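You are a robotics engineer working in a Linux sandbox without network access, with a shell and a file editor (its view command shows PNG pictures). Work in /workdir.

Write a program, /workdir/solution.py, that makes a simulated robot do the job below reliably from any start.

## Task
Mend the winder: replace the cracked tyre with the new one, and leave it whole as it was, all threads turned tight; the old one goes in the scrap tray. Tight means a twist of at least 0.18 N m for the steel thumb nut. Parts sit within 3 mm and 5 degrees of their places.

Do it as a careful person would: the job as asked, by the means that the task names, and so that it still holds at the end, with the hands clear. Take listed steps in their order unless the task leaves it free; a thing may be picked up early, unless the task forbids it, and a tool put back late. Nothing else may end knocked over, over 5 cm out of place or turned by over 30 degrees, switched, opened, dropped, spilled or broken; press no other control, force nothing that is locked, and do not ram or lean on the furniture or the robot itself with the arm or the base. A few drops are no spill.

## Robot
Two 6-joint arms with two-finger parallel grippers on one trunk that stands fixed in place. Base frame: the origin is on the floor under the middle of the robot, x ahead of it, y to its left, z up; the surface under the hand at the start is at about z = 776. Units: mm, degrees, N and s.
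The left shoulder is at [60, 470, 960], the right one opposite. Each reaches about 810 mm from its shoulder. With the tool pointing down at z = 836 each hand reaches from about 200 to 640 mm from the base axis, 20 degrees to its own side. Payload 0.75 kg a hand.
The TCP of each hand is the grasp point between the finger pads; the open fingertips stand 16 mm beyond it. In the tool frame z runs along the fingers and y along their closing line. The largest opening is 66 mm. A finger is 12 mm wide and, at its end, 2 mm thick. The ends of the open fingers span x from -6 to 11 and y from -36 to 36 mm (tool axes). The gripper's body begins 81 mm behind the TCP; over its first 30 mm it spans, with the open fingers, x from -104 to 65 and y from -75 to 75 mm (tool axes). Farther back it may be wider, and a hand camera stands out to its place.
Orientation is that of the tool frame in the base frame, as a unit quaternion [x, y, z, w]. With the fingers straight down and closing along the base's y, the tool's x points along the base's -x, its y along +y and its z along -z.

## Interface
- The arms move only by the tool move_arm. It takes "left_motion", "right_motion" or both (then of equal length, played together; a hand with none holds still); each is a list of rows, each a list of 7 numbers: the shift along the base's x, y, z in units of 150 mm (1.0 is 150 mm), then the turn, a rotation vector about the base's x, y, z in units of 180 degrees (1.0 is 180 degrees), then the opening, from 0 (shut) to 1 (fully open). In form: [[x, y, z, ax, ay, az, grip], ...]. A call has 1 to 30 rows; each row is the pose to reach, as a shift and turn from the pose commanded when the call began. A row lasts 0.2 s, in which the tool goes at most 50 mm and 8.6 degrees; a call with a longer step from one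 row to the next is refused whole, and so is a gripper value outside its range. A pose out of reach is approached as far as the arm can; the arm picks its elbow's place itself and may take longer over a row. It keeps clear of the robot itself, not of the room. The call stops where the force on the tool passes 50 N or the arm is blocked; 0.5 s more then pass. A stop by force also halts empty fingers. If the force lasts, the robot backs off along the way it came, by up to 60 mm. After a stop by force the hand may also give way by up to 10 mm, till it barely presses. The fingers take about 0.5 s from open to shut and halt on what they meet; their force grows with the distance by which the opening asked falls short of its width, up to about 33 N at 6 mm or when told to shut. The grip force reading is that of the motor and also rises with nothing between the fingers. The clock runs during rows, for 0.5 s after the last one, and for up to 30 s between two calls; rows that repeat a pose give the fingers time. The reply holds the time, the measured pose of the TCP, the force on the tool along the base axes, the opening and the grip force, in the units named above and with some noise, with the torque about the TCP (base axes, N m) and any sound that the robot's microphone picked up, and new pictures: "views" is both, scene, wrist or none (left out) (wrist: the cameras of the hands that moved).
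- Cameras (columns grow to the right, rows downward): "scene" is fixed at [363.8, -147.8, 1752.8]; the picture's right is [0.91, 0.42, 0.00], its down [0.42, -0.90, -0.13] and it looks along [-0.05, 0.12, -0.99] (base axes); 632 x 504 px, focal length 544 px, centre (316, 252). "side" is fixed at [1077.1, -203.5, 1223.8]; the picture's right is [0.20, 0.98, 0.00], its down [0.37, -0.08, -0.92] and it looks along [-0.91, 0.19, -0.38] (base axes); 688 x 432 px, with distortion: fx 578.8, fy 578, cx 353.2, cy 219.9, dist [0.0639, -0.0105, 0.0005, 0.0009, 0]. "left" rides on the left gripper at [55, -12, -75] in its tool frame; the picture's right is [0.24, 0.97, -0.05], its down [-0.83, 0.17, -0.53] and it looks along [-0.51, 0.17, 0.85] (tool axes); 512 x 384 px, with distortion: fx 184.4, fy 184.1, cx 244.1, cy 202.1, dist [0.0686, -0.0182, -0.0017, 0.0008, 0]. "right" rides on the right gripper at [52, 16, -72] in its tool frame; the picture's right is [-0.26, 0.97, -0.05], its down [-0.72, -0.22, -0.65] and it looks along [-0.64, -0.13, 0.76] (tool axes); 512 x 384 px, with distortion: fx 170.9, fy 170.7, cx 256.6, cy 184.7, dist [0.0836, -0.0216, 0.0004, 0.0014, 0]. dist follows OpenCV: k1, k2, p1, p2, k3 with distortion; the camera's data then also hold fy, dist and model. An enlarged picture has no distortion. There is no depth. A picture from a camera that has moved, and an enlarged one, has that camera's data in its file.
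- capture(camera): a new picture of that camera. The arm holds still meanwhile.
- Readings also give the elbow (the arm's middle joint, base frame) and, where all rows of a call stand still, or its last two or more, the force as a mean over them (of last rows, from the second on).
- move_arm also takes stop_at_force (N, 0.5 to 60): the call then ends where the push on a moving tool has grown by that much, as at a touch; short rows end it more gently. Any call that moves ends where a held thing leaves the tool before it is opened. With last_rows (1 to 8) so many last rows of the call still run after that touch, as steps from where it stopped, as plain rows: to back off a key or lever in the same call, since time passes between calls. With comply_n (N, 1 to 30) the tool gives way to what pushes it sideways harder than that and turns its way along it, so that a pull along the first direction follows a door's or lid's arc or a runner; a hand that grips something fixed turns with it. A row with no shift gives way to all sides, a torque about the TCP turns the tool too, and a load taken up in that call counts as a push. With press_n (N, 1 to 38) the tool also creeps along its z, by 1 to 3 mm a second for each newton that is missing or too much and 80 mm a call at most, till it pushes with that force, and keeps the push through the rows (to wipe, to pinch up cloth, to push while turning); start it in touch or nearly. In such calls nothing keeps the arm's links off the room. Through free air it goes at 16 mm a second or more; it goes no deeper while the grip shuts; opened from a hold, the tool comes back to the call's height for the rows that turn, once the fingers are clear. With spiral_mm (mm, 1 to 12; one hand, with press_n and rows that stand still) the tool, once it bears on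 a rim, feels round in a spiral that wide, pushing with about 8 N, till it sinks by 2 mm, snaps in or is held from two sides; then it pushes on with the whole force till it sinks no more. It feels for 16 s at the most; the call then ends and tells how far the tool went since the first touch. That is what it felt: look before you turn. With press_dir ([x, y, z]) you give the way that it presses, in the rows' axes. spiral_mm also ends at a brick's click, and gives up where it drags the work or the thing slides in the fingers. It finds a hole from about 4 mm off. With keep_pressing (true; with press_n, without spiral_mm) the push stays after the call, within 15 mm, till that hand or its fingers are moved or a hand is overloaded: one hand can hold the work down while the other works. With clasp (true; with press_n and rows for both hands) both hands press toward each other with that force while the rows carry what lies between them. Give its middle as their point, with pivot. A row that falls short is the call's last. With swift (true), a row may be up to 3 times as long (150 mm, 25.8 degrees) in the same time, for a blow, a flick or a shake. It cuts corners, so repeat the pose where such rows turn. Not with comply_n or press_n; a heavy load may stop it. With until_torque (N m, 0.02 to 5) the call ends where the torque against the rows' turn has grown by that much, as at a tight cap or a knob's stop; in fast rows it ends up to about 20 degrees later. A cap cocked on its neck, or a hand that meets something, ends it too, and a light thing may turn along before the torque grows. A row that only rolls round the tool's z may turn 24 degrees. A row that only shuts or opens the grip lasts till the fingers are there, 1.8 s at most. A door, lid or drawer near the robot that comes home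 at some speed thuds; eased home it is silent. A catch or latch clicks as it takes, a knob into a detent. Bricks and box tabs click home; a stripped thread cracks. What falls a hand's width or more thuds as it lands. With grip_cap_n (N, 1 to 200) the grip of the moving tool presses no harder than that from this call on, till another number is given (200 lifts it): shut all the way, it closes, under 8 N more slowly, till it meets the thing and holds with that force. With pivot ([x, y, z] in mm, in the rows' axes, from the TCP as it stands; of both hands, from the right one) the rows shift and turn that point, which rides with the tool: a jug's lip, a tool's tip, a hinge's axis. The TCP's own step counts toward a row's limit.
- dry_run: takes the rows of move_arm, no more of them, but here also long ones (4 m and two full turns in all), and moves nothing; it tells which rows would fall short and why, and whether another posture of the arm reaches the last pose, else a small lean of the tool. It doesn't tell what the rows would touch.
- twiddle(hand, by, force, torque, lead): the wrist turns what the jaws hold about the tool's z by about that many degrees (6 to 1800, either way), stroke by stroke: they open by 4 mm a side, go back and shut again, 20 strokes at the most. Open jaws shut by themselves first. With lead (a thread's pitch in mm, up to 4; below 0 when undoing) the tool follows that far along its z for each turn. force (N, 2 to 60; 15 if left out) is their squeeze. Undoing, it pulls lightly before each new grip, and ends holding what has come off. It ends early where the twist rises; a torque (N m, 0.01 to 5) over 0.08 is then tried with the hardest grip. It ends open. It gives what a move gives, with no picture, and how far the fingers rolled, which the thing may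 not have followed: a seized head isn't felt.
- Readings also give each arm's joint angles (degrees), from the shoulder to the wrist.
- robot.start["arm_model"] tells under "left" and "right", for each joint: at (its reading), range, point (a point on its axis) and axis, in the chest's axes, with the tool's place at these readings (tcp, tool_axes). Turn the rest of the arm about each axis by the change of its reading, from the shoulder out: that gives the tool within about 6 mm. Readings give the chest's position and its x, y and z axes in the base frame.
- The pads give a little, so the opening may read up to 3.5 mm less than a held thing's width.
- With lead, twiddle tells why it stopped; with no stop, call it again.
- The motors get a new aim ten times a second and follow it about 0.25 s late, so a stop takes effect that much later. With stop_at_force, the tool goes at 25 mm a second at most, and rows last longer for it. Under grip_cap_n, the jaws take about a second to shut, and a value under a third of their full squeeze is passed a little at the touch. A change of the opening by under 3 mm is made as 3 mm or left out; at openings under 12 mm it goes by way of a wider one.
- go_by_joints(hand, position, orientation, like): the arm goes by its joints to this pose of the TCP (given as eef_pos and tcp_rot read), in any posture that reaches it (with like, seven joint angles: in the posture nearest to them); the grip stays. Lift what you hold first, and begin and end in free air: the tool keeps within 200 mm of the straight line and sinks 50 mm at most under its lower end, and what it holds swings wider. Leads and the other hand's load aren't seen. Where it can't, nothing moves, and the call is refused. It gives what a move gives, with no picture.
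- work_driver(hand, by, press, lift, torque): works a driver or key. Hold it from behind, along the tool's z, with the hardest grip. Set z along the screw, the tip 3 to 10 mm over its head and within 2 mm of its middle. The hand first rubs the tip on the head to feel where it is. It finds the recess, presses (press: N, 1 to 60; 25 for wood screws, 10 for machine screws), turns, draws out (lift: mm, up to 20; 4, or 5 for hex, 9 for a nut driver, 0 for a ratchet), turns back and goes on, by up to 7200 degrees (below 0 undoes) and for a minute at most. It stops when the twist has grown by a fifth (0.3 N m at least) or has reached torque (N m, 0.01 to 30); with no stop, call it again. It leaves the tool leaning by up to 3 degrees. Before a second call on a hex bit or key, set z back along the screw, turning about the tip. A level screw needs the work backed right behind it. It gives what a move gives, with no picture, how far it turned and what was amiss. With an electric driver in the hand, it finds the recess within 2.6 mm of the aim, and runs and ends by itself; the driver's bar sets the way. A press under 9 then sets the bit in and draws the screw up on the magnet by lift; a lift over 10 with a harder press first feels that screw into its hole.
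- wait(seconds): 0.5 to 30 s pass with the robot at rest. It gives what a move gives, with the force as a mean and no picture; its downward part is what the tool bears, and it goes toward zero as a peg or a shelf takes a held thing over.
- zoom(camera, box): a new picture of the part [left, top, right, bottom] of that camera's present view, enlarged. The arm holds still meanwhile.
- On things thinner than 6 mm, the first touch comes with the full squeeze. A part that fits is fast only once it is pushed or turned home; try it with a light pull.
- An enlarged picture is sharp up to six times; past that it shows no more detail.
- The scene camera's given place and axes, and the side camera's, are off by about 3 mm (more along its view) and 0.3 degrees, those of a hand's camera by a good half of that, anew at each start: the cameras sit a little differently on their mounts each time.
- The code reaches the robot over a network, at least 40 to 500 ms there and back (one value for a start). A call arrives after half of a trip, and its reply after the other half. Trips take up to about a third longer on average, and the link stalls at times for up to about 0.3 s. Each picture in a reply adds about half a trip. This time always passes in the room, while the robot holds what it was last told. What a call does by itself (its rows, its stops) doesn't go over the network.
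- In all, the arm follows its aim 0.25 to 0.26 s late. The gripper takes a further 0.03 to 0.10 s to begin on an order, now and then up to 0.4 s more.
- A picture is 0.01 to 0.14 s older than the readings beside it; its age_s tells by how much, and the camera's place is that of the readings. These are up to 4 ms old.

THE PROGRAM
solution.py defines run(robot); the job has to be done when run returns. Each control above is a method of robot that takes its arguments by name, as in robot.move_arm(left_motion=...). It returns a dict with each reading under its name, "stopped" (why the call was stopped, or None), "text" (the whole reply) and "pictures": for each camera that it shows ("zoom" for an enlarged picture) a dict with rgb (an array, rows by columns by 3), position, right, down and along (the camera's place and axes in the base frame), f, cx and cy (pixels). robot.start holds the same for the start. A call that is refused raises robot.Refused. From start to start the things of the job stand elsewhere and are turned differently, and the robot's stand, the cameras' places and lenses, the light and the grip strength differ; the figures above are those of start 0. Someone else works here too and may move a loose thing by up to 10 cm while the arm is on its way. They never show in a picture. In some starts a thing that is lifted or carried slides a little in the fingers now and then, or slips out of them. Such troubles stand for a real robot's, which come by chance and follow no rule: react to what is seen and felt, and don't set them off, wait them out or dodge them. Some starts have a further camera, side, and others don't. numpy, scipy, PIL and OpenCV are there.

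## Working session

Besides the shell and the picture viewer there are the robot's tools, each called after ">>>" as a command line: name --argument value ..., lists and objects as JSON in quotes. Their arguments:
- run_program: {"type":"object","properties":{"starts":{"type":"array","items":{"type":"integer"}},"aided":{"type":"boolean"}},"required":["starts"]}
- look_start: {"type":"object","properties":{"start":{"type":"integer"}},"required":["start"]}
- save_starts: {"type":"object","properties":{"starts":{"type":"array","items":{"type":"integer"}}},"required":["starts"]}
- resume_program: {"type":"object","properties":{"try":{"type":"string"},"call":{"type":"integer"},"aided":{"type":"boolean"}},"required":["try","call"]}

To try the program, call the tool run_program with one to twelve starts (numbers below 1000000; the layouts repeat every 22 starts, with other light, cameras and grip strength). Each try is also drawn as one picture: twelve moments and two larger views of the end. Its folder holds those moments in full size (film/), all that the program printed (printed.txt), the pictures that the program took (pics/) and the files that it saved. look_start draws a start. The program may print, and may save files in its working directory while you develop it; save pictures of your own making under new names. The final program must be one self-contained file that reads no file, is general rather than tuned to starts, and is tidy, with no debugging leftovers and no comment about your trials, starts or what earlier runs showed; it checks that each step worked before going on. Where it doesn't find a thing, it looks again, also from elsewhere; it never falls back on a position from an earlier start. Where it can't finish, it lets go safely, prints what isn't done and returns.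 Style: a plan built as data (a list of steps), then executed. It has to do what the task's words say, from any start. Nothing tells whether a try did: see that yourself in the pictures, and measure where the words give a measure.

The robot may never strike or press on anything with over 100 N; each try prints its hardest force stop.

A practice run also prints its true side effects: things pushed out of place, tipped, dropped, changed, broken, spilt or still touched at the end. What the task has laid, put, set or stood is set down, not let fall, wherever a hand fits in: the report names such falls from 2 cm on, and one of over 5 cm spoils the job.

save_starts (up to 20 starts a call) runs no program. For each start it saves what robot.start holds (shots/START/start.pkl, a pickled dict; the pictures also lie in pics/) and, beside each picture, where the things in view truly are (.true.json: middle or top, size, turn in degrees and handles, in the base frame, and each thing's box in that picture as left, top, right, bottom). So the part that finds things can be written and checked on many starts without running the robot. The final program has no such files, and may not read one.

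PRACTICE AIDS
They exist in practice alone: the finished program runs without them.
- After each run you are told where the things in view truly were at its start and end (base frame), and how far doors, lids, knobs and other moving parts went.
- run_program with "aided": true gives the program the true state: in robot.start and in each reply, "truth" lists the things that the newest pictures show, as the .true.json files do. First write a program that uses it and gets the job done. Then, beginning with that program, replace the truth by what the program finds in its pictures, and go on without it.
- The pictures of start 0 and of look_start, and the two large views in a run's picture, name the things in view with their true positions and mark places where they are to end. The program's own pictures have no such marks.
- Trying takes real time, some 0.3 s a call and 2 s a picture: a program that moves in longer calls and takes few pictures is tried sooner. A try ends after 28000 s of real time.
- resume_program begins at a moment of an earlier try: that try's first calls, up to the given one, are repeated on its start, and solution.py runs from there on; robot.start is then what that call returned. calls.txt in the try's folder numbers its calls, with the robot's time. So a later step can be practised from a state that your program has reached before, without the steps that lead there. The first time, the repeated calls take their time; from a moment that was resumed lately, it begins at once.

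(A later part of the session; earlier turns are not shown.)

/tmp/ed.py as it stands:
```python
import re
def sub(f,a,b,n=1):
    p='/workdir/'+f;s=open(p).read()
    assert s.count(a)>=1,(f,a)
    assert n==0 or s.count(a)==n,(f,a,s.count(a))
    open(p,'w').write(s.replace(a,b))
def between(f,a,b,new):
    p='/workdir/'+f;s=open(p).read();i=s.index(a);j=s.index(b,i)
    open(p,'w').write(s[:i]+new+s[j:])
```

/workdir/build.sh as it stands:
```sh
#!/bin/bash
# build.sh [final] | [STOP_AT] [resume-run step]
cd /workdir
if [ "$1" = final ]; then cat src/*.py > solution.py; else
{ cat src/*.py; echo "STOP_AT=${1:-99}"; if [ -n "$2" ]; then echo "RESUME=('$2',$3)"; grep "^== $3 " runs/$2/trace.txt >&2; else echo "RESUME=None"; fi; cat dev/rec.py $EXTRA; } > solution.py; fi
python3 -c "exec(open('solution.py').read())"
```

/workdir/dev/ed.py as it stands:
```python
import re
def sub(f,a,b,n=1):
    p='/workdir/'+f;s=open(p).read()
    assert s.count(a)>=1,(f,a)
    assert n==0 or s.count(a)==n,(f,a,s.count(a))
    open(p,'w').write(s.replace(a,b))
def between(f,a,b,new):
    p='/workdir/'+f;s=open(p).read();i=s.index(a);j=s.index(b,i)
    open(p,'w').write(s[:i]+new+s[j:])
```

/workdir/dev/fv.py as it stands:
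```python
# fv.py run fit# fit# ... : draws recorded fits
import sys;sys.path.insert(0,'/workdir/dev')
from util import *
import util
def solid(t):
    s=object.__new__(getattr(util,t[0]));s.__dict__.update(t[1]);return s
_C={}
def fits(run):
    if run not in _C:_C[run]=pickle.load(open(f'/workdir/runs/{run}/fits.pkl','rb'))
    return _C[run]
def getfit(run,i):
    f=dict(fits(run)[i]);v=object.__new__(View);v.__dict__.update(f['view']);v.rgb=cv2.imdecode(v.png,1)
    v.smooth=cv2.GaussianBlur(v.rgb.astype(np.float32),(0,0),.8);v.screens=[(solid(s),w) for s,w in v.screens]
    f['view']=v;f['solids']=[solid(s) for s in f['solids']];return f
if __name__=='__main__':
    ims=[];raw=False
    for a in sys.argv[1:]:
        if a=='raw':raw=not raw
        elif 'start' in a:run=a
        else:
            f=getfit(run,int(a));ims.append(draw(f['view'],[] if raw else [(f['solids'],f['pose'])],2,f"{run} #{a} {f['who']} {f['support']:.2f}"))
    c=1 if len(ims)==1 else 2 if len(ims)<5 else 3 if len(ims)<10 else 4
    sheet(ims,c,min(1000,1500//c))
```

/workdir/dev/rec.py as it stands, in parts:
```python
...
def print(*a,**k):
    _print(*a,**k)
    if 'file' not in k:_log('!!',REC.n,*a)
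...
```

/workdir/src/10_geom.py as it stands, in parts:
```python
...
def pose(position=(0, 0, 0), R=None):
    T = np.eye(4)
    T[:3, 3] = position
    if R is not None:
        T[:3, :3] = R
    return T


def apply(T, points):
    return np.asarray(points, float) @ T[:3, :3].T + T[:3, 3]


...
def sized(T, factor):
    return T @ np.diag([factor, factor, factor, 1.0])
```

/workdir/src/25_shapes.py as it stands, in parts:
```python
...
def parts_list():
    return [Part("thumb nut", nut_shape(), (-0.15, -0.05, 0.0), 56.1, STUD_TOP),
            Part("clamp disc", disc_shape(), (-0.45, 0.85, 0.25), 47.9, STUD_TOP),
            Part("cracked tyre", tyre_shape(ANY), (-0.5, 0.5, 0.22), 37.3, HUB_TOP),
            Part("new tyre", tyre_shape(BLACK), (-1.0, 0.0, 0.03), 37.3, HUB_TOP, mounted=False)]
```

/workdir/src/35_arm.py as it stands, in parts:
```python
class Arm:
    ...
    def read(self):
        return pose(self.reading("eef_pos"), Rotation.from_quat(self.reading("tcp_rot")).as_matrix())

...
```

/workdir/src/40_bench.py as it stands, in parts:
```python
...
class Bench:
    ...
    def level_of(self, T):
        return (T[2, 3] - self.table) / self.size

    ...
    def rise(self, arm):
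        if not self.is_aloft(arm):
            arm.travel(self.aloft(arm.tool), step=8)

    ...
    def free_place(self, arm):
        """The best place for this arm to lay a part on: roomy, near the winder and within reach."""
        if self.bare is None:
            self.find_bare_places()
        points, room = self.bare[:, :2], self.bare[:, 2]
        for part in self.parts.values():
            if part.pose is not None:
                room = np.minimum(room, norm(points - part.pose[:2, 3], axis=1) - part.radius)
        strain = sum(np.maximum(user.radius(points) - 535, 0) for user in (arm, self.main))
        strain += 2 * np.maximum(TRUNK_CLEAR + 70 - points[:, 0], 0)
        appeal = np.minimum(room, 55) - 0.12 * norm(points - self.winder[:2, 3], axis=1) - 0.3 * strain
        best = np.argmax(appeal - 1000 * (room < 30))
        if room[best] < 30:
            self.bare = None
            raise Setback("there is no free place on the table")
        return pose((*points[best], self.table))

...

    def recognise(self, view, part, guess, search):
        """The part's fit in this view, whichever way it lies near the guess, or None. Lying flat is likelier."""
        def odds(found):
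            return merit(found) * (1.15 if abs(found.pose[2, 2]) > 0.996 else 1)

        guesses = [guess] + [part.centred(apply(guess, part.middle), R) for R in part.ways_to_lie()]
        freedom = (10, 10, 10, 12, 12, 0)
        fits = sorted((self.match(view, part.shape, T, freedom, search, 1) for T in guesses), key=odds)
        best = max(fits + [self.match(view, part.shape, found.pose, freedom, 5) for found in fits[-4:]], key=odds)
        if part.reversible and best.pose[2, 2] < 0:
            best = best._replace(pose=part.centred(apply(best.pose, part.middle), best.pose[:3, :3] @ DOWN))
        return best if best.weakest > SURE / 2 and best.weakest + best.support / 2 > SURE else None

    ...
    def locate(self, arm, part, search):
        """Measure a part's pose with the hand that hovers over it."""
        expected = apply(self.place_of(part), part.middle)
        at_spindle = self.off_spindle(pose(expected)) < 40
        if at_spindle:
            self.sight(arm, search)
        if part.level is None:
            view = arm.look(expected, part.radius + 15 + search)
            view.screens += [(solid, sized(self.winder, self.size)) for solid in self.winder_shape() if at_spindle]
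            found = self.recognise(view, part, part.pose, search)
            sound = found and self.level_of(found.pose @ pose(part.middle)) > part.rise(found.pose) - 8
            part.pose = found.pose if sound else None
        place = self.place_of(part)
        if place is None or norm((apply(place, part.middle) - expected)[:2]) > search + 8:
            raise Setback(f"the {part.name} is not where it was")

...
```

```bash
cd /workdir && head -32 runs/038_start22002/trace.txt | cut -c1-190; echo ...; grep -nE 'recognise [a-z]|sight|==' runs/038_start22002/trace.txt | awk -F: '$1>150' | cut -c1-150 | grep -v None | head -70; python3 dev/fv.py 038_start22002 156 159 105 142
```

```text
== 0 find the winder, the tray and the new tyre call 0
   2 travel miss [-0.5  0.7 -0.6 -0.   0.2  0.3] l [ 300.5  516.3 1000.5] tilt [0.2 0. ] j6 -0 F[10.9  1.  -0.5] tw 0.07 w 65.9 sp 263
   4 travel miss [-1.6 -1.5 -2.1  0.1 -0.  -0.3] r [ 301.6 -515.5 1002. ] tilt [-0.  -0.1] j6 0 F[-0.2  0.1  5. ] tw 0.01 w 65.9 sp 261
   8    fit#0 find_winder 0.40 0.25 n392 moved [-5.4  4.4  0.6] [ 0.6 -0.1  0.5]
   8    fit#1 find_winder 0.84 0.64 n384 moved [ 5.1 -4.4 -0.9] [0.  0.1 0.5]
  11    fit#2 recognise 0.94 0.83 n130 moved [ 0.3 -3.5 -4.8] [ 1.1 -0.5 -0. ]
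  11 recognise new tyre (array([ 471.8, -192.8,  779. ]), '1', '0.94 0.84') []
   cpu 5
== 1 unscrew the thumb nut and lay it aside call 12
  14 travel miss [ 3.1  3.1  4.3 -1.7  1.4  0.1] r [ -3.1  -3.1 135.7] tilt [1.4 1.7] j6 0 F[-16.7 -18.5  -4.2] tw -0.02 w 65.9 sp 8
  15 set_grip r [ -1.9  -1.3 138.9] tilt [1.7 2. ] j6 -0 F[-8.7 -9.2  0.1] tw -0.04 w 62.1 sp 7 0.1
  16    fit#3 calibrate_camera 0.77 0.20 n129 moved [ 2.   1.4 -0.8] [-0. -0.  0.]
  16    fit#4 calibrate_camera 0.77 0.20 n129 moved [0.5 0.9 1.1] [-0. -0.  0.]
  16    fit#5 calibrate_camera 0.77 0.20 n129 moved [-0.9  0.4  3.1] [-0. -0.  0.]
  16    fit#6 calibrate_camera 0.77 0.20 n129 moved [-2.3 -0.   5.1] [-0. -0.  0.]
  16    fit#7 calibrate_camera 0.71 0.05 n130 moved [-3.1  0.1  5.6] [ 0.  0. -0.]
  16    fit#8 calibrate_camera 0.65 0.16 n131 moved [-2.6  1.4  3.5] [-0.  0. -0.]
  16    fit#9 calibrate_camera 0.60 0.05 n132 moved [-1.9  0.3 -1.5] [-0. -0.  0.]
  17 set_grip r [ -1.9  -1.3 139. ] tilt [1.7 2. ] j6 -0 F[-1.9 -2.4  2.6] tw -0.05 w 35.8 sp 6 0.0
  18    fit#10 calibrate_camera 0.88 0.20 n122 moved [ 2.2  1.5 -1.2] [-0. -0.  0.]
  18    fit#11 calibrate_camera 0.88 0.20 n122 moved [0.8 1.  0.7] [-0. -0.  0.]
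  18    fit#12 calibrate_camera 0.88 0.20 n122 moved [-0.6  0.5  2.7] [-0. -0.  0.]
  18    fit#13 calibrate_camera 0.88 0.20 n122 moved [-2.   0.1  4.6] [-0. -0.  0.]
  18    fit#14 calibrate_camera 0.88 0.20 n122 moved [-3.4 -0.4  6.6] [-0. -0.  0.]
  18    fit#15 calibrate_camera 0.65 0.14 n124 moved [-2.7  0.6  3.9] [ 0.  0. -0.]
  18    fit#16 calibrate_camera 0.65 0.13 n124 moved [-4.1  0.1  5.8] [ 0.  0. -0.]
  18 calibrate_camera mount [ 54.3  17.3 -77.5]
  19    fit#17 sight 0.81 0.61 n245 moved [-19.1 -17.2   7. ] [ 6.7  3.9 -0.2]
  19 sight err [ 0.   0.  -4.8 -7.4  2.3 -0. ] W [456.2 -27.6 776. ] -103.7
  20 travel miss [ 1.3  0.  -0.3  0.1  0.1  0. ] r [ -1.3  -0.  104.3] tilt [ 0.1 -0.1] j6 -2 F[-0.3  0.   3.9] tw -0.02 w 35.8 sp 7
  21 roll -117 r [-0.7 -1.2 98.9] tilt [-0.3 -0.2] j6 -120 F[2.2 2.  1.9] tw -0.03 w 35.8 sp 8
  22    fit#18 sight 0.80 0.65 n330 moved [-1.1  0.9  4.8] [ 0.4 -0.5 -0.7]
...
153: 156    fit#41 sight 0.82 0.61 n231 moved [ 1.7 -0.9  0.3] [-0.2 -0.2 -0.7]
154: 156 sight err [ 0.   0.  -4.1 -7.1  3.2  0.1] W [447.1 -42.6 780.8] -107.5
161: 162    fit#43 sight 0.84 0.76 n174 moved [ 0.4 -0.2  0.1] [0.2 0.1 0.1]
162: 162 sight err [ 0.   0.  -4.2 -7.3  3.2  0.1] W [447.  -43.2 780.8] -107.3
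171: 172    fit#45 sight 0.81 0.60 n247 moved [-0.2 -0.1 -0.5] [-0.  0. -0.]
172: 172 sight err [ 0.   0.  -3.7 -7.3  3.2  0.1] W [447.  -42.9 780.8] -107.4
176: 176    fit#47 sight 0.83 0.67 n253 moved [-0.1  0.1 -0. ] [-0.  -0.1  0.1]
177: 176 sight err [ 0.   0.  -3.7 -7.1  3.2  0.1] W [446.9 -42.7 780.8] -107.3
192: 194 recognise thumb nut (array([ 389.3, -161.1,  787. ]), '1', '0.62 0.56') []
194:== 2 lay the clamp disc aside call 194
198: 198    fit#51 sight 0.76 0.61 n331 moved [1.  1.9 0.5] [-0.  -0.1 -0.8]
199: 198 sight err [ 0.   0.  -4.3 -7.   3.3  0.1] W [448.2 -44.2 780.8] -108.1
203: 202    fit#52 sight 0.76 0.63 n314 moved [-0.6 -0.5 -0.3] [0.1 0.2 0.3]
204: 202 sight err [ 0.   0.  -4.  -7.2  3.2  0.1] W [448.3 -43.5 780.8] -107.7
206: 204    fit#53 sight 0.76 0.64 n320 moved [0.  0.  0.3] [-0.1 -0.  -0.1]
207: 204 sight err [ 0.   0.  -4.3 -7.1  3.1  0.1] W [448.2 -43.4 780.8] -107.9
212: 215    fit#54 sight 0.77 0.71 n250 moved [0.1 0.4 0.5] [ 0.1 -0.2 -0.3]
213: 215 sight err [ 0.   0.  -4.8 -7.   3.3  0.1] W [448.4 -43.7 780.8] -108.2
217: 219    fit#56 sight 0.77 0.69 n238 moved [ 0.1 -0.2 -0.1] [0.  0.2 0. ]
218: 219 sight err [ 0.   0.  -4.7 -7.1  3.2  0.1] W [448.4 -43.8 780.8] -108.2
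233: 236 recognise clamp disc (array([375.3, -53.2, 791.2]), '29', '0.81 0.69') []
235:== 3 put the cracked tyre in the scrap tray call 236
257: 247    fit#74 sight 0.76 0.56 n309 moved [ 7.1 -2.6  2.9] [-2.4  2.4  4.3]
258: 247 sight err [ 0.   0.  -2.6  3.4  0.5 -0. ] W [449.1 -43.9 780.8] -103.8
261: 249    fit#75 sight 0.71 0.52 n308 moved [-0.2  1.   0.6] [ 0.  -0.1  0.5]
262: 249 sight err [ 0.   0.  -3.2  3.3  0.6 -0. ] W [450.  -44.  780.8] -103.3
266: 253    fit#76 sight 0.66 0.54 n255 moved [0.7 0.3 0.2] [0.2 0.5 0.9]
267: 253 sight err [ 0.   0.  -3.4  3.6  0.1  0. ] W [450.9 -45.  780.8] -102.4
269: 255    fit#77 sight 0.65 0.58 n249 moved [-0.3  0.2 -0.5] [ 0.1 -0.3  0.1]
270: 255 sight err [ 0.   0.  -2.9  3.3  0.2  0. ] W [450.8 -44.9 780.8] -102.3
275: 265    fit#78 sight 0.61 0.50 n218 moved [-0.6  0.5 -0. ] [-0.1  0.4  0.2]
276: 265    fit#79 sight 0.61 0.50 n218 moved [ 0. -0.  0.] [ 0. -0.  0.]
277: 265    fit#80 sight 0.27 0.03 n293 moved [11.3 -5.   1.7] [-0.  -2.1  1.2]
278: 265    fit#81 sight 0.61 0.50 n218 moved [-0.7  0.1  8. ] [-0.1  0.3  1.9]
279: 265 sight err [ 0.   0.  -2.9  3.6  0.   0. ] W [451.8 -44.4 780.8] -102.1
283: 270    fit#83 sight 0.62 0.53 n238 moved [ 0.1 -0.3 -0.1] [-0.2  0.1 -0.4]
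284: 270    fit#84 sight 0.62 0.53 n238 moved [-0. -0.  0.] [-0. -0. -0.]
285: 270    fit#85 sight 0.25 0.07 n336 moved [18.4 -7.7 -1.7] [-1.  -6.6  0.9]
286: 270    fit#86 sight 0.62 0.53 n238 moved [-3.2  1.5  7.9] [-0.2  0.1  1.5]
287: 270 sight err [ 0.   0.  -2.8  3.7  0.2  0. ] W [451.5 -44.2 780.8] -102.5
303: 291 recognise cracked tyre (array([524.4, 196.1, 787.2]), '1', '0.81 0.64') []
305:== 4 fit the new tyre call 291
311: 297 recognise new tyre (array([ 468.7, -188.5,  790. ]), '1', '0.94 0.79') []
316: 302 recognise new tyre (array([ 469.6, -189.7,  790.3]), '1', '0.94 0.85') []
319: 305 recognise new tyre (array([ 469.4, -189.6,  790.2]), '1', '0.92 0.83') []
325: 314    fit#93 sight 0.74 0.59 n247 moved [ 0.  -3.6  0.3] [ 0.4  0.1 -5.5]
326: 314 sight err [ 0.   0.  -5.  -7.5  3.5  0.1] W [448.1 -44.2 780.8] -107.9
331: 317    fit#95 sight 0.75 0.68 n252 moved [-0.   1.1  1.2] [-0.  -0.2 -0.4]
332: 317 sight err [ 0.   0.  -6.3 -7.3  3.6  0.1] W [448.8 -44.5 780.8] -108.3
335: 319    fit#96 sight 0.75 0.70 n269 moved [ 0.2  0.  -1.2] [-0.6 -0.  -0. ]
336: 319 sight err [ 0.   0.  -5.  -7.   3.2  0.1] W [448.8 -44.  780.8] -108.3
337: 320    fit#97 sight 0.74 0.70 n269 moved [0. 0. 0.] [-0. -0. -0.]
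338: 320 sight err [ 0.   0.  -5.1 -6.9  3.2  0.1] W [448.7 -44.  780.8] -108.3
342: 323    fit#99 sight 0.75 0.68 n276 moved [-0.1  0.3 -0.2] [-0.1 -0.2 -0.2]
343: 323 sight err [ 0.   0.  -4.9 -6.7  3.3  0.1] W [448.9 -43.9 780.8] -108.5
348: 339    fit#101 sight 0.77 0.71 n269 moved [-0.   0.2 -0.7] [-0.1 -0.1 -0.1]
349: 339 sight err [ 0.   0.  -4.2 -6.7  3.3  0.1] W [449.  -43.9 780.8] -108.5
355: 344    fit#103 sight 0.77 0.71 n317 moved [-0.1 -0.1  0.8] [0.2 0.1 0.2]
356: 344 sight err [ 0.   0.  -5.  -6.9  3.3  0.1] W [449.1 -44.  780.8] -108.3
360:== 5 put the clamp disc back call 345
365: 349 recognise clamp disc (array([369.1, -58.2, 784.8]), '27', '0.85 0.75') []
371: 354 recognise clamp disc (array([382.4, -55.3, 786.8]), '29', '0.80 0.71') []
375: 358 recognise clamp disc (array([368.3, -62. , 781.4]), '28', '0.83 0.78') []
381: 363 recognise clamp disc (array([382.4, -55.3, 786.8]), '29', '0.80 0.70') []
385: 367 recognise clamp disc (array([369.5, -58.3, 784.4]), '27', '0.83 0.76') []
391: 372 recognise clamp disc (array([382.4, -55.4, 786.5]), '29', '0.79 0.71') []
395: 376 recognise clamp disc (array([368.5, -62.4, 781.8]), '31', '0.85 0.70') []
424: 395 recognise clamp disc (array([383.9, -54.5, 791.6]), '30', '0.77 0.71') []
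429: 401 recognise clamp disc (array([369.1, -60.4, 783.9]), '27', '0.84 0.76') []
458: 420 recognise clamp disc (array([383.6, -54. , 791.7]), '30', '0.76 0.68') []
```

View /workdir/m.png

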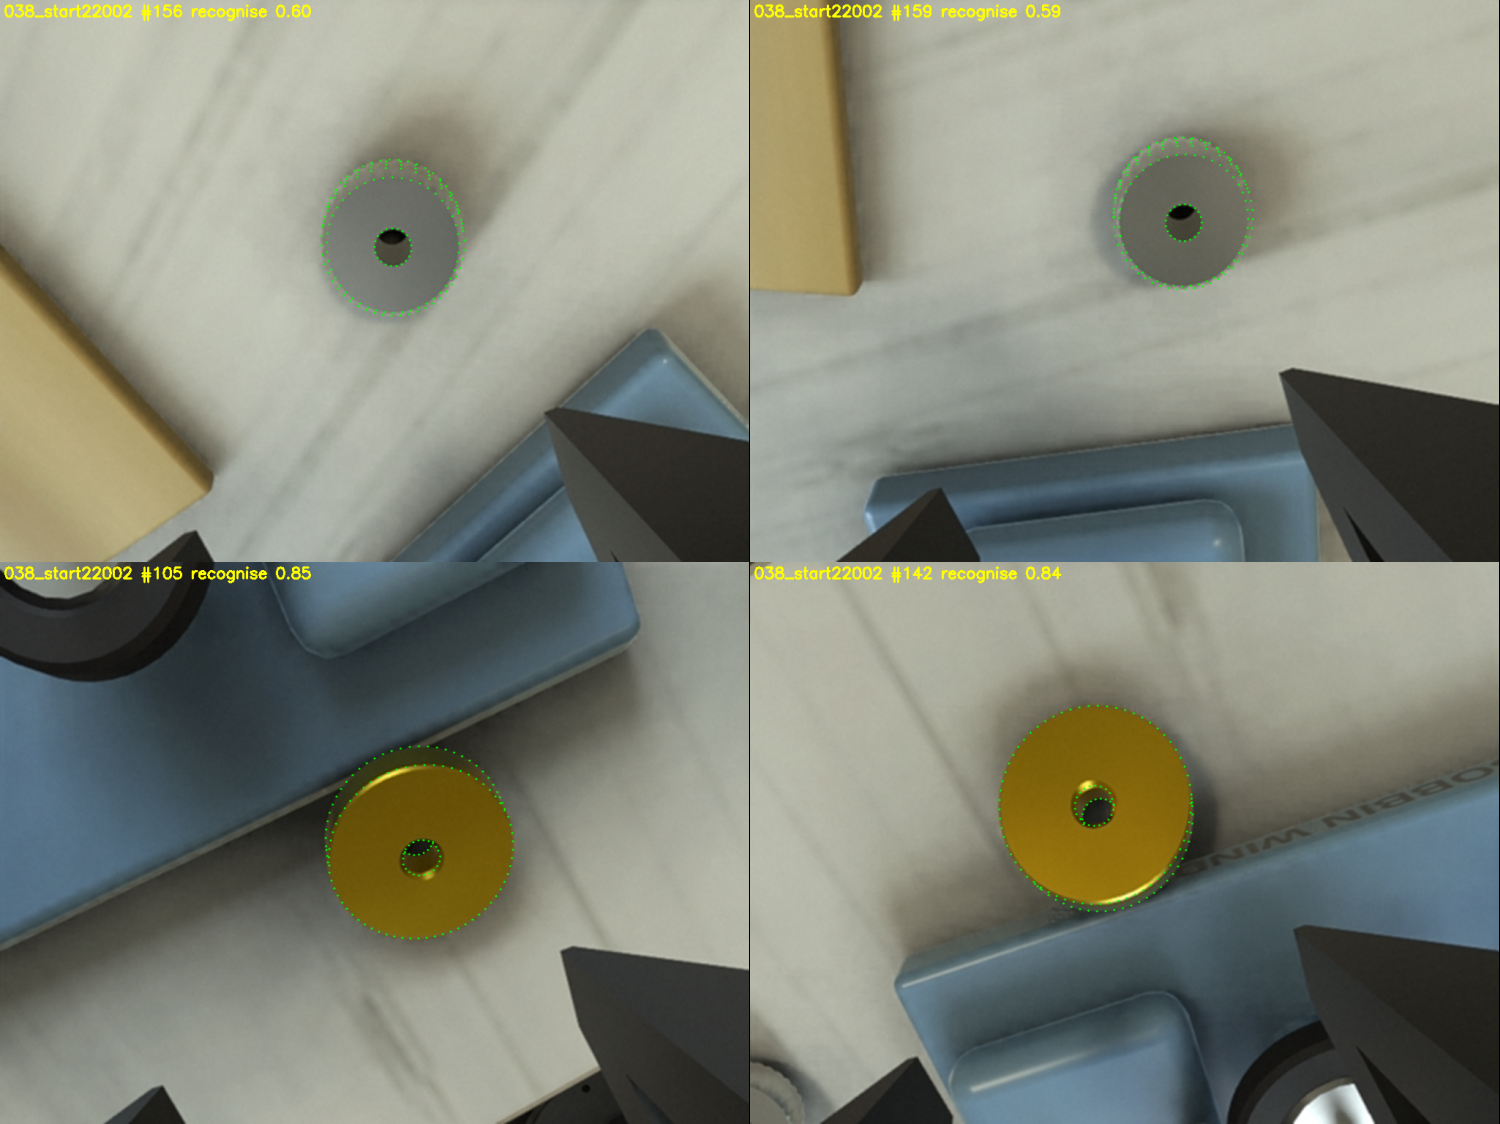

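```bash
cd /workdir && sed -n 219,234p runs/038_start22002/trace.txt | cut -c1-170; cat > /tmp/t4.py <<'E'
import sys;sys.path.insert(0,'/workdir/dev')
from fv import *
import fv,re
P={round(p.radius):p for p in parts_list()}
R=[]
for d in sorted(glob.glob('/workdir/runs/0*_start*')):
    run=d.split('/')[-1]
    if int(run[:3]) not in(27,28,29,30,31,35,38):continue
    t=open(d+'/trace.txt').read()
    table,size=map(float,re.search(r'table (\S+) size (\S+)',t).groups())
    ok={int(n) for n in re.findall(r'(\d+) recognise [a-z ]+ \(',t)}
    for i,f in enumerate(fits(run)):
        if f['who']!='recognise' or f['n'] not in ok or f['view']['eye'][2]>1100 or not f['view']['screens']:continue
        p=P[round(f['solids'][0][1]['radius'])]
        T=sized(f['pose'],1/norm(f['pose'][:3,0]));m=apply(T,p.middle)
        dz=(m[2]-table)/size-p.rise(T)
        R.append((run,i,p.name,f['view']['eye'][2]-table,dz))
    fv._C.clear()
for name in('thumb nut','clamp disc','new tyre'):
    for lo,hi in((0,150),(150,400)):
        r=sorted([x for x in R if x[2]==name and lo<x[3]<hi],key=lambda x:x[4])
        print(name,lo,len(r),np.percentile([x[4] for x in r],[0,2,10,50,90]),[(x[0][9:],round(x[4])) for x in r[:16]])
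E
python3 /tmp/t4.py
```

```text
 220    fit#57 inspect_load 0.68 0.50 n96 moved [-0.3 -0.   0.4] [-0.2  0.5  0. ]
 220 inspect_load in hand [ 3.3 -0.5 18. ] [-2.9  0.1] [-0.1 -0.1 60. ] tilt [-0.8 -0.8]
 224 creep 4 calls left -1.4 r [ 0.8  1.7 88.4] tilt [2.8 3.2] j6 -4 F[-0.8 -0.7 -8.4] tw -0.02 w 35.5 sp 42
 225 travel miss [ 1.6  1.1  2.3  0.1 -0.3  0.1] r [ -0.8   0.6 101.7] tilt [2.5 3.1] j6 -4 F[-0.1  0.9 -8.9] tw -0.02 w 35.5 sp 40
 226 travel miss [-0.8 -0.6  0.3  0.2 -0.1 -0.1] r [-69.2 -12.  103.7] tilt [ 2.7 -1. ] j6 69 F[14.8 15.6 -2.8] tw -0.04 w 35.5 sp 81
 228 travel miss [ 1.5 -0.9 -0.1  0.1 -0.2 -0.3] r [-71.5 -11.7  46.2] tilt [ 2.6 -1. ] j6 68 F[0.5 2.9 4.4] tw -0.00 w 35.5 sp 93
 229    fit#58 inspect_load 0.77 0.56 n97 moved [ 0.2 -0.  -0. ] [-0.3 -0.5  0. ]
 229 inspect_load in hand [ 3.1 -0.5 18. ] [-2.4  0.2] [-73.7 -11.5  28.1] tilt [-0.3  0.4]
 230 travel miss [-0.6 -1.9 -6.1 -0.1  0.4 -0.4] r [-69.5 -10.7  33.2] tilt [ 2.7 -0.4] j6 67 F[ 1.3  1.8 10.4] tw -0.01 w 35.5 sp 94
 232 creep 2 calls left 24.4 r [-69.9 -10.8  30.5] tilt [ 2.9 -0.1] j6 67 F[ 0.3  3.2 11.3] tw -0.03 w 35.5 sp 96
 233 bear 0 r [-69.8 -10.9  30.8] tilt [ 2.9 -0.1] j6 67 F[-1.3 -1.3  1.2] tw -0.06 w 35.5 sp 96
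 234 set_grip r [-69.6 -11.1  30.8] tilt [ 2.8 -0.1] j6 67 F[-0.1 -2.9 -0.8] tw -0.03 w 49.6 sp 96 0.2
 235 travel miss [ 0.6 -0.4  1.9  0.2 -0.4 -0.1] r [-70.2 -10.7  68.9] tilt [ 2.5 -0.3] j6 67 F[ 0.7  1.1 -7.6] tw -0.01 w 49.6 sp 89
 236    fit#59 recognise 0.84 0.65 n101 moved [-0.1 -0.5 -6.5] [-14.4 -13.4  -0.3]
 236 recognise clamp disc (array([375.3, -53.2, 791.2]), '29', '0.81 0.69') []
   cpu 5
thumb nut 0 209 [-4.69 -3.53 -2.48 -1.43 -0.39] [('222', -5), ('222', -4), ('332', -4), ('332', -4), ('222', -4), ('332', -3), ('117', -3), ('336', -3), ('112', -3), ('336', -3), ('337', -3), ('127', -3), ('130', -3), ('227', -3), ('227', -3), ('22002', -3)]
thumb nut 150 84 [-15.64 -15.55 -14.87  -2.59  -1.27] [('22002', -16), ('22002', -16), ('22002', -16), ('22002', -16), ('22002', -15), ('22002', -15), ('22002', -15), ('22002', -15), ('22002', -15), ('22002', -15), ('22002', -14), ('222', -7), ('123', -5), ('228', -5), ('123', -5), ('229', -5)]
clamp disc 0 199 [-6.58 -5.21 -2.54 -1.13  0.41] [('332', -7), ('222', -6), ('222', -6), ('332', -6), ('112', -5), ('112', -5), ('131', -5), ('222', -4), ('22002', -4), ('332', -4), ('224', -4), ('224', -3), ('240', -3), ('337', -3), ('337', -3), ('337', -3)]
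clamp disc 150 88 [-12.   -10.16  -4.9   -1.04   0.57] [('22002', -12), ('22002', -12), ('112', -10), ('22002', -9), ('22002', -9), ('237', -8), ('22002', -8), ('332', -5), ('222', -5), ('332', -5), ('224', -4), ('131', -3), ('341', -3), ('232', -3), ('110', -3), ('227', -3)]
new tyre 0 204 [-4.43 -3.38 -2.21  4.2   7.73] [('339', -4), ('339', -4), ('176009', -4), ('337', -3), ('337', -3), ('176009', -3), ('119', -3), ('229', -3), ('229', -3), ('229', -3), ('227', -3), ('119', -3), ('116', -3), ('336', -3), ('227', -3), ('336', -3)]
new tyre 150 66 [-3.82 -3.7  -2.23  4.98  6.94] [('116', -4), ('227', -4), ('336', -4), ('337', -4), ('227', -3), ('226', -3), ('119', -2), ('117', -2), ('229', -1), ('339', -1), ('229', -1), ('131', 0), ('176009', 0), ('112', 2), ('222', 3), ('332', 4)]
```

```bash
cd /workdir && python3 - <<'E'
exec(open('/workdir/dev/ed.py').read())
f='src/40_bench.py'
sub(f,'''            sound = found and self.level_of(found.pose @ pose(part.middle)) > part.rise(found.pose) - 8
            part.pose = found.pose if sound else None
''','''            part.pose = found and self.afloat(view.eye, part, found.pose)
''')
sub(f,'''    def recognise(self, view''','''    def afloat(self, eye, part, T):
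        """A part's pose, drawn towards the eye if it is sunk in the table. None for a thing that is too small."""
        sight = eye - apply(T, part.middle)
        share = (part.rise(T) - self.level_of(T @ pose(part.middle)) - 8) / sight[2]
        return pose(max(share, 0) * sight) @ T if share < 0.1 else None

    def recognise(self, view''')
sub(f,'''        points, room = self.bare[:, :2], self.bare[:, 2]
''','''        points, plate = self.bare[:, :2], self.body[0]
        local = (points - self.winder[:2, 3]) @ self.winder[:2, :2] / self.size
        room = np.minimum(self.bare[:, 2], norm(local - local.clip(plate.low[:2], plate.high[:2]), axis=1) - 6)
''')
E
./build.sh
```

```text
(no output)
```

>>> run_program --starts '[22002,310001,320002,330003,340004,350005,360006,370007,380008,390009,400010,410011]'

```text
start 22002: the program ran to its end; ended at 637 s after 556 calls; force stops 0; side effects: none; picture: runs/039_start22002/film.png
truly, at the start (base frame, mm): table bobbin winder middle [461.0, -22.0, 812.0], turned -104.0 degrees; new tyre middle [469.0, -190.0, 792.0], turned -176.0 degrees; brass clamp disc middle [458.0, -33.0, 832.0], turned -104.0 degrees; steel thumb nut middle [458.0, -33.0, 844.0], turned -104.0 degrees; cracked tyre middle [458.0, -33.0, 823.0], turned -104.0 degrees; scrap top [521.0, 194.0, 783.0], turned -106.0 degrees; scrap tray middle [521.0, 194.0, 791.0], turned -106.0 degrees; spare tyre board middle [472.0, -250.0, 783.0], turned -119.0 degrees
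truly, at the end (base frame, mm): table bobbin winder middle [453.0, -32.0, 812.0], turned -104.0 degrees; new tyre middle [451.0, -43.0, 823.0], turned -166.0 degrees; brass clamp disc middle [451.0, -44.0, 832.0], turned -34.0 degrees; steel thumb nut middle [450.0, -44.0, 843.0], turned -150.0 degrees; cracked tyre middle [525.0, 196.0, 788.0], turned -90.0 degrees; scrap top [523.0, 196.0, 783.0], turned -106.0 degrees; paper ball middle [476.0, 723.0, 790.0], turned -45.0 degrees; spare tyre board middle [472.0, -250.0, 783.0], turned -118.0 degrees; tailors chalk middle [600.0, -712.0, 783.0], turned -107.0 degrees; steel ruler middle [657.0, -423.0, 779.0], turned 121.0 degrees
The thumb nut holds 0.37 N m.
The winder is mended.

start 310001: the program ran to its end; ended at 916 s after 575 calls; force stops 0; side effects: none; picture: runs/039_start310001/film.png
truly, at the start (base frame, mm): table bobbin winder middle [433.0, 62.0, 806.0], turned -99.0 degrees; new tyre middle [523.0, 223.0, 787.0], turned 28.0 degrees; brass clamp disc middle [432.0, 51.0, 826.0], turned -99.0 degrees; steel thumb nut middle [432.0, 51.0, 837.0], turned -99.0 degrees; cracked tyre middle [432.0, 51.0, 817.0], turned -99.0 degrees; scrap top [526.0, -179.0, 778.0], turned -81.0 degrees; spare tyre board middle [508.0, 235.0, 778.0], turned -120.0 degrees; scrap tray middle [526.0, -179.0, 785.0], turned -81.0 degrees
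truly, at the end (base frame, mm): table bobbin winder middle [423.0, 70.0, 806.0], turned -102.0 degrees; new tyre middle [421.0, 58.0, 817.0], turned -1.0 degrees; brass clamp disc middle [421.0, 59.0, 826.0], turned 175.0 degrees; steel thumb nut middle [421.0, 59.0, 837.0], turned -12.0 degrees; cracked tyre middle [528.0, -171.0, 783.0], turned -125.0 degrees; scrap top [524.0, -173.0, 778.0], turned -81.0 degrees; paper ball middle [332.0, 735.0, 786.0], turned -34.0 degrees; spare tyre board middle [508.0, 235.0, 778.0], turned -120.0 degrees
The thumb nut holds 0.29 N m.
The winder is mended.

start 320002: the program ran to its end; ended at 719 s after 508 calls; force stops 0; side effects: none; picture: runs/039_start320002/film.png
truly, at the start (base frame, mm): table bobbin winder middle [418.0, 9.0, 813.0], turned -83.0 degrees; new tyre middle [403.0, -160.0, 793.0], turned 69.0 degrees; brass clamp disc middle [419.0, -3.0, 835.0], turned -83.0 degrees; steel thumb nut middle [419.0, -3.0, 846.0], turned -83.0 degrees; cracked tyre middle [419.0, -3.0, 825.0], turned -83.0 degrees; scrap top [448.0, 184.0, 784.0], turned -84.0 degrees; scrap tray middle [448.0, 184.0, 790.0], turned -84.0 degrees; spare tyre board middle [428.0, -194.0, 784.0], turned -93.0 degrees
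truly, at the end (base frame, mm): table bobbin winder middle [410.0, -4.0, 813.0], turned -84.0 degrees; new tyre middle [411.0, -15.0, 825.0], turned 72.0 degrees; brass clamp disc middle [411.0, -15.0, 834.0], turned -151.0 degrees; steel thumb nut middle [411.0, -15.0, 846.0], turned -138.0 degrees; cracked tyre middle [450.0, 185.0, 789.0], turned -80.0 degrees; scrap top [448.0, 184.0, 784.0], turned -84.0 degrees; spare tyre board middle [423.0, -191.0, 784.0], turned -93.0 degrees; scrap tray middle [448.0, 184.0, 790.0], turned -84.0 degrees; steel ruler middle [662.0, -407.0, 780.0], turned 130.0 degrees; tailors chalk middle [656.0, -672.0, 784.0], turned -16.0 degrees
truly, parts that move: iron heat dial turns from 0 (shut) to 270 (open) degrees: 0 at the start, 0 to 0 on the way, 0 at the end
The thumb nut holds 0.34 N m.
The winder is mended.

start 330003: the program ran to its end; ended at 645 s after 547 calls; force stops 0; side effects: none; picture: runs/039_start330003/film.png
truly, at the start (base frame, mm): table bobbin winder middle [433.0, 37.0, 804.0], turned -68.0 degrees; new tyre middle [376.0, 261.0, 784.0], turned 53.0 degrees; brass clamp disc middle [437.0, 26.0, 826.0], turned -68.0 degrees; steel thumb nut middle [437.0, 26.0, 837.0], turned -68.0 degrees; cracked tyre middle [437.0, 26.0, 816.0], turned -68.0 degrees; scrap top [354.0, -227.0, 774.0], turned -90.0 degrees; scrap tray middle [354.0, -227.0, 781.0], turned -90.0 degrees; spare tyre board middle [399.0, 244.0, 774.0], turned -108.0 degrees; steel washer middle [670.0, -61.0, 773.0], turned 121.0 degrees; steel ruler middle [586.0, -400.0, 771.0], turned 128.0 degrees
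truly, at the end (base frame, mm): table bobbin winder middle [427.0, 36.0, 804.0], turned -75.0 degrees; new tyre middle [431.0, 24.0, 816.0], turned 32.0 degrees; brass clamp disc middle [431.0, 24.0, 826.0], turned -41.0 degrees; steel thumb nut middle [430.0, 25.0, 837.0], turned -5.0 degrees; cracked tyre middle [350.0, -228.0, 780.0], turned -85.0 degrees; scrap top [354.0, -227.0, 774.0], turned -90.0 degrees; paper ball middle [264.0, 713.0, 783.0], turned -37.0 degrees; spare tyre board middle [399.0, 244.0, 774.0], turned -108.0 degrees; scrap tray middle [354.0, -227.0, 781.0], turned -90.0 degrees; steel ruler middle [586.0, -400.0, 771.0], turned 128.0 degrees; tailors chalk middle [614.0, -646.0, 774.0], turned -33.0 degrees; dotted tie cloth middle [653.0, 411.0, 784.0], its own corners [[503.0, 525.0, 784.0], [510.0, 303.0, 783.0], [790.0, 308.0, 784.0], [783.0, 530.0, 787.0]], 100% lying open; pressing mat middle [674.0, 414.0, 777.0], turned -88.0 degrees
truly, parts that move: iron heat dial turns from 0 (shut) to 270 (open) degrees: 0 at the start, 0 to 0 on the way, 0 at the end
The thumb nut holds 0.34 N m.
The winder is mended.

start 340004: the program ran to its end; ended at 773 s after 559 calls; force stops 0; side effects: none; picture: runs/039_start340004/film.png
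truly, at the start (base frame, mm): table bobbin winder middle [432.0, 23.0, 815.0], turned -105.0 degrees; new tyre middle [481.0, -206.0, 795.0], turned -80.0 degrees; brass clamp disc middle [429.0, 11.0, 836.0], turned -105.0 degrees; steel thumb nut middle [429.0, 11.0, 848.0], turned -105.0 degrees; cracked tyre middle [429.0, 11.0, 827.0], turned -105.0 degrees; scrap top [507.0, 247.0, 786.0], turned 95.0 degrees; spare tyre board middle [480.0, -217.0, 786.0], turned 96.0 degrees; scrap tray middle [507.0, 247.0, 792.0], turned 95.0 degrees
truly, at the end (base frame, mm): table bobbin winder middle [424.0, 29.0, 815.0], turned -109.0 degrees; new tyre middle [421.0, 18.0, 827.0], turned -64.0 degrees; brass clamp disc middle [421.0, 17.0, 836.0], turned -141.0 degrees; steel thumb nut middle [420.0, 18.0, 848.0], turned -139.0 degrees; cracked tyre middle [504.0, 246.0, 791.0], turned -75.0 degrees; scrap top [507.0, 247.0, 786.0], turned 95.0 degrees; scrap tray middle [507.0, 247.0, 792.0], turned 95.0 degrees; tailors chalk middle [622.0, -638.0, 785.0], turned -40.0 degrees; spare tyre board middle [480.0, -217.0, 786.0], turned 96.0 degrees
The thumb nut holds 0.33 N m.
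The winder is mended.

start 350005: the program ran to its end; ended at 657 s after 516 calls; force stops 0; side effects: none; picture: runs/039_start350005/film.png
truly, at the start (base frame, mm): table bobbin winder middle [403.0, 89.0, 822.0], turned -103.0 degrees; new tyre middle [483.0, 266.0, 795.0], turned 27.0 degrees; brass clamp disc middle [400.0, 77.0, 843.0], turned -103.0 degrees; steel thumb nut middle [400.0, 77.0, 854.0], turned -103.0 degrees; cracked tyre middle [400.0, 77.0, 833.0], turned -103.0 degrees; scrap top [462.0, -168.0, 794.0], turned -88.0 degrees; spare tyre board middle [419.0, 320.0, 793.0], turned -122.0 degrees; scrap tray middle [462.0, -168.0, 801.0], turned -88.0 degrees; steel washer middle [741.0, 29.0, 791.0], turned 123.0 degrees; dotted tie cloth middle [711.0, 500.0, 803.0], its own corners [[556.0, 609.0, 803.0], [570.0, 387.0, 802.0], [849.0, 402.0, 802.0], [836.0, 623.0, 806.0]], 100% lying open
truly, at the end (base frame, mm): table bobbin winder middle [395.0, 97.0, 822.0], turned -107.0 degrees; new tyre middle [392.0, 86.0, 833.0], turned -31.0 degrees; brass clamp disc middle [392.0, 86.0, 843.0], turned 167.0 degrees; steel thumb nut middle [391.0, 86.0, 854.0], turned -27.0 degrees; cracked tyre middle [456.0, -163.0, 799.0], turned -128.0 degrees; scrap top [458.0, -163.0, 794.0], turned -88.0 degrees; spare tyre board middle [419.0, 320.0, 793.0], turned -122.0 degrees; tailors chalk middle [638.0, -546.0, 793.0], turned -66.0 degrees; scrap tray middle [458.0, -163.0, 801.0], turned -88.0 degrees
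The thumb nut holds 0.33 N m.
The winder is mended.

start 360006: the program ran to its end; ended at 786 s after 550 calls; force stops 0; side effects: none; picture: runs/039_start360006/film.png
truly, at the start (base frame, mm): table bobbin winder middle [453.0, -70.0, 819.0], turned -85.0 degrees; new tyre middle [532.0, 178.0, 799.0], turned -99.0 degrees; brass clamp disc middle [454.0, -81.0, 840.0], turned -85.0 degrees; steel thumb nut middle [454.0, -81.0, 851.0], turned -85.0 degrees; cracked tyre middle [454.0, -81.0, 830.0], turned -85.0 degrees; scrap top [501.0, -266.0, 790.0], turned -88.0 degrees; scrap tray middle [501.0, -266.0, 797.0], turned -88.0 degrees; spare tyre board middle [510.0, 140.0, 790.0], turned -72.0 degrees
truly, at the end (base frame, mm): table bobbin winder middle [452.0, -79.0, 819.0], turned -82.0 degrees; new tyre middle [454.0, -90.0, 830.0], turned -126.0 degrees; brass clamp disc middle [454.0, -90.0, 840.0], turned -58.0 degrees; steel thumb nut middle [454.0, -91.0, 851.0], turned -156.0 degrees; cracked tyre middle [498.0, -267.0, 795.0], turned -100.0 degrees; scrap top [501.0, -266.0, 790.0], turned -88.0 degrees; scrap tray middle [501.0, -266.0, 797.0], turned -88.0 degrees
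The thumb nut holds 0.32 N m.
The winder is mended.

start 370007: the program ran to its end; ended at 746 s after 552 calls; force stops 0; side effects: none; picture: runs/039_start370007/film.png
truly, at the start (base frame, mm): table bobbin winder middle [405.0, -138.0, 823.0], turned -99.0 degrees; new tyre middle [461.0, 95.0, 802.0], turned -138.0 degrees; brass clamp disc middle [403.0, -150.0, 844.0], turned -99.0 degrees; steel thumb nut middle [403.0, -150.0, 856.0], turned -99.0 degrees; cracked tyre middle [403.0, -150.0, 834.0], turned -99.0 degrees; scrap top [403.0, -350.0, 793.0], turned -79.0 degrees; scrap tray middle [403.0, -350.0, 800.0], turned -79.0 degrees; spare tyre board middle [493.0, 65.0, 793.0], turned -80.0 degrees; steel ruler middle [602.0, -525.0, 790.0], turned 126.0 degrees; steel washer middle [697.0, -188.0, 792.0], turned 119.0 degrees; steel washer middle [715.0, -355.0, 792.0], turned 49.0 degrees
truly, at the end (base frame, mm): table bobbin winder middle [398.0, -145.0, 823.0], turned -100.0 degrees; new tyre middle [396.0, -156.0, 834.0], turned -136.0 degrees; brass clamp disc middle [396.0, -156.0, 844.0], turned 105.0 degrees; steel thumb nut middle [396.0, -156.0, 855.0], turned -127.0 degrees; cracked tyre middle [407.0, -346.0, 799.0], turned -124.0 degrees; scrap top [403.0, -347.0, 793.0], turned -79.0 degrees; paper ball middle [317.0, 599.0, 802.0], turned -40.0 degrees; scrap tray middle [403.0, -347.0, 800.0], turned -79.0 degrees; steel ruler middle [602.0, -525.0, 790.0], turned 126.0 degrees; tailors chalk middle [533.0, -745.0, 793.0], turned -45.0 degrees
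put the clamp disc back: the clamp disc slipped out of the fingers
put the clamp disc back: the clamp disc slipped out of the fingers
The thumb nut holds 0.35 N m.
The winder is mended.

start 380008: the program ran to its end; ended at 696 s after 587 calls; force stops 0; side effects: none; picture: runs/039_start380008/film.png
truly, at the start (base frame, mm): table bobbin winder middle [461.0, -22.0, 812.0], turned -104.0 degrees; new tyre middle [469.0, -190.0, 792.0], turned -176.0 degrees; brass clamp disc middle [458.0, -33.0, 832.0], turned -104.0 degrees; steel thumb nut middle [458.0, -33.0, 844.0], turned -104.0 degrees; cracked tyre middle [458.0, -33.0, 823.0], turned -104.0 degrees; scrap top [521.0, 194.0, 783.0], turned -106.0 degrees; scrap tray middle [521.0, 194.0, 791.0], turned -106.0 degrees; spare tyre board middle [472.0, -250.0, 783.0], turned -119.0 degrees
truly, at the end (base frame, mm): table bobbin winder middle [460.0, -28.0, 812.0], turned -107.0 degrees; new tyre middle [457.0, -38.0, 823.0], turned -169.0 degrees; brass clamp disc middle [457.0, -39.0, 832.0], turned -82.0 degrees; steel thumb nut middle [457.0, -39.0, 843.0], turned -68.0 degrees; cracked tyre middle [539.0, 189.0, 788.0], turned -82.0 degrees; scrap top [522.0, 193.0, 783.0], turned -106.0 degrees; paper ball middle [476.0, 723.0, 790.0], turned -45.0 degrees; spare tyre board middle [472.0, -250.0, 783.0], turned -118.0 degrees; tailors chalk middle [600.0, -712.0, 783.0], turned -107.0 degrees; steel ruler middle [657.0, -423.0, 779.0], turned 121.0 degrees
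unscrew the thumb nut and lay it aside: the thumb nut is not seen on the stud
put the clamp disc back: the clamp disc slipped out of the fingers
The thumb nut holds 0.34 N m.
The winder is mended.

start 390009: the program ran to its end; ended at 732 s after 575 calls; force stops 0; side effects: none; picture: runs/039_start390009/film.png
truly, at the start (base frame, mm): table bobbin winder middle [476.0, 75.0, 804.0], turned -85.0 degrees; new tyre middle [582.0, 180.0, 785.0], turned 131.0 degrees; brass clamp disc middle [477.0, 64.0, 824.0], turned -85.0 degrees; steel thumb nut middle [477.0, 64.0, 835.0], turned -85.0 degrees; cracked tyre middle [477.0, 64.0, 815.0], turned -85.0 degrees; scrap top [461.0, -124.0, 776.0], turned -104.0 degrees; scrap tray middle [461.0, -124.0, 784.0], turned -104.0 degrees; spare tyre board middle [609.0, 232.0, 776.0], turned -87.0 degrees
truly, at the end (base frame, mm): table bobbin winder middle [473.0, 76.0, 804.0], turned -89.0 degrees; new tyre middle [473.0, 64.0, 815.0], turned 110.0 degrees; brass clamp disc middle [473.0, 64.0, 824.0], turned -147.0 degrees; steel thumb nut middle [473.0, 65.0, 835.0], turned 144.0 degrees; cracked tyre middle [469.0, -122.0, 782.0], turned -79.0 degrees; scrap top [455.0, -119.0, 776.0], turned -104.0 degrees; tailors chalk middle [587.0, -636.0, 776.0], turned -125.0 degrees; dotted cloth strip middle [500.0, -768.0, 773.0], its own corners [[441.0, -858.0, 773.0], [508.0, -873.0, 773.0], [556.0, -678.0, 773.0], [489.0, -663.0, 773.0]], 100% lying open; start key middle [671.0, -747.0, 958.0], slid to -0.0 (shut 0.0, open 3.0); steel ruler middle [634.0, -347.0, 773.0], turned 117.0 degrees
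truly, parts that move: start key slides from 0 (shut) to 3 (open) mm: -0 at the start, -0 to -0 on the way, -0 at the end
The thumb nut holds 0.32 N m.
The winder is mended.

start 400010: the program ran to its end; ended at 734 s after 591 calls; force stops 0; side effects: none; picture: runs/039_start400010/film.png
truly, at the start (base frame, mm): table bobbin winder middle [347.0, -80.0, 804.0], turned -91.0 degrees; new tyre middle [360.0, 152.0, 781.0], turned 38.0 degrees; brass clamp disc middle [346.0, -92.0, 825.0], turned -91.0 degrees; steel thumb nut middle [346.0, -92.0, 836.0], turned -91.0 degrees; cracked tyre middle [346.0, -92.0, 815.0], turned -91.0 degrees; scrap top [360.0, -283.0, 775.0], turned -63.0 degrees; scrap tray middle [360.0, -283.0, 781.0], turned -63.0 degrees; steel ruler middle [571.0, -501.0, 771.0], turned 127.0 degrees; spare tyre board middle [413.0, 104.0, 775.0], turned -79.0 degrees; steel washer middle [681.0, -330.0, 773.0], turned 50.0 degrees; pen cap middle [709.0, -491.0, 776.0], turned -60.0 degrees; steel washer middle [660.0, -163.0, 773.0], turned 120.0 degrees; ballpoint pen middle [757.0, -462.0, 775.0], turned -60.0 degrees
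truly, at the end (base frame, mm): table bobbin winder middle [347.0, -83.0, 804.0], turned -91.0 degrees; new tyre middle [347.0, -95.0, 815.0], turned 169.0 degrees; brass clamp disc middle [347.0, -95.0, 825.0], turned -99.0 degrees; steel thumb nut middle [346.0, -95.0, 836.0], turned 12.0 degrees; cracked tyre middle [357.0, -283.0, 780.0], turned -112.0 degrees; scrap top [360.0, -283.0, 775.0], turned -63.0 degrees; paper ball middle [266.0, 617.0, 783.0], turned -39.0 degrees; scrap tray middle [360.0, -283.0, 781.0], turned -63.0 degrees; steel ruler middle [571.0, -501.0, 771.0], turned 127.0 degrees; iron heat dial middle [677.0, 644.0, 851.0], turned to 0.0 degrees (shut 0.0, open 270.0); iron middle [663.0, 644.0, 848.0], turned 2.0 degrees; silicone iron rest middle [663.0, 644.0, 774.0], turned -88.0 degrees
truly, parts that move: iron heat dial turns from 0 (shut) to 270 (open) degrees: 0 at the start, 0 to 0 on the way, 0 at the end
The thumb nut holds 0.29 N m.
The winder is mended.

start 410011: the program ran to its end; ended at 804 s after 576 calls; force stops 0; side effects: none; picture: runs/039_start410011/film.png
truly, at the start (base frame, mm): table bobbin winder middle [408.0, -20.0, 805.0], turned -68.0 degrees; new tyre middle [397.0, -257.0, 785.0], turned -8.0 degrees; brass clamp disc middle [412.0, -31.0, 827.0], turned -68.0 degrees; steel thumb nut middle [412.0, -31.0, 838.0], turned -68.0 degrees; cracked tyre middle [412.0, -31.0, 817.0], turned -68.0 degrees; scrap top [396.0, 204.0, 775.0], turned 101.0 degrees; spare tyre board middle [411.0, -205.0, 775.0], turned 87.0 degrees; scrap tray middle [396.0, 204.0, 782.0], turned 101.0 degrees
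truly, at the end (base frame, mm): table bobbin winder middle [408.0, -24.0, 805.0], turned -72.0 degrees; new tyre middle [412.0, -34.0, 817.0], turned 13.0 degrees; brass clamp disc middle [413.0, -35.0, 826.0], turned -71.0 degrees; steel thumb nut middle [412.0, -35.0, 838.0], turned 87.0 degrees; cracked tyre middle [394.0, 197.0, 781.0], turned -45.0 degrees; scrap top [393.0, 198.0, 775.0], turned 101.0 degrees; tailors chalk middle [604.0, -598.0, 775.0], turned -74.0 degrees; scrap tray middle [393.0, 198.0, 782.0], turned 101.0 degrees; spare tyre board middle [411.0, -205.0, 775.0], turned 87.0 degrees; steel ruler middle [623.0, -412.0, 772.0], turned 130.0 degrees; dotted tie cloth middle [664.0, 402.0, 784.0], its own corners [[510.0, 511.0, 784.0], [525.0, 289.0, 784.0], [804.0, 303.0, 784.0], [790.0, 525.0, 787.0]], 100% lying open
truly, parts that move: iron heat dial turns from 0 (shut) to 270 (open) degrees: 0 at the start, 0 to 0 on the way, 0 at the end
The thumb nut holds 0.35 N m.
The winder is mended.
```

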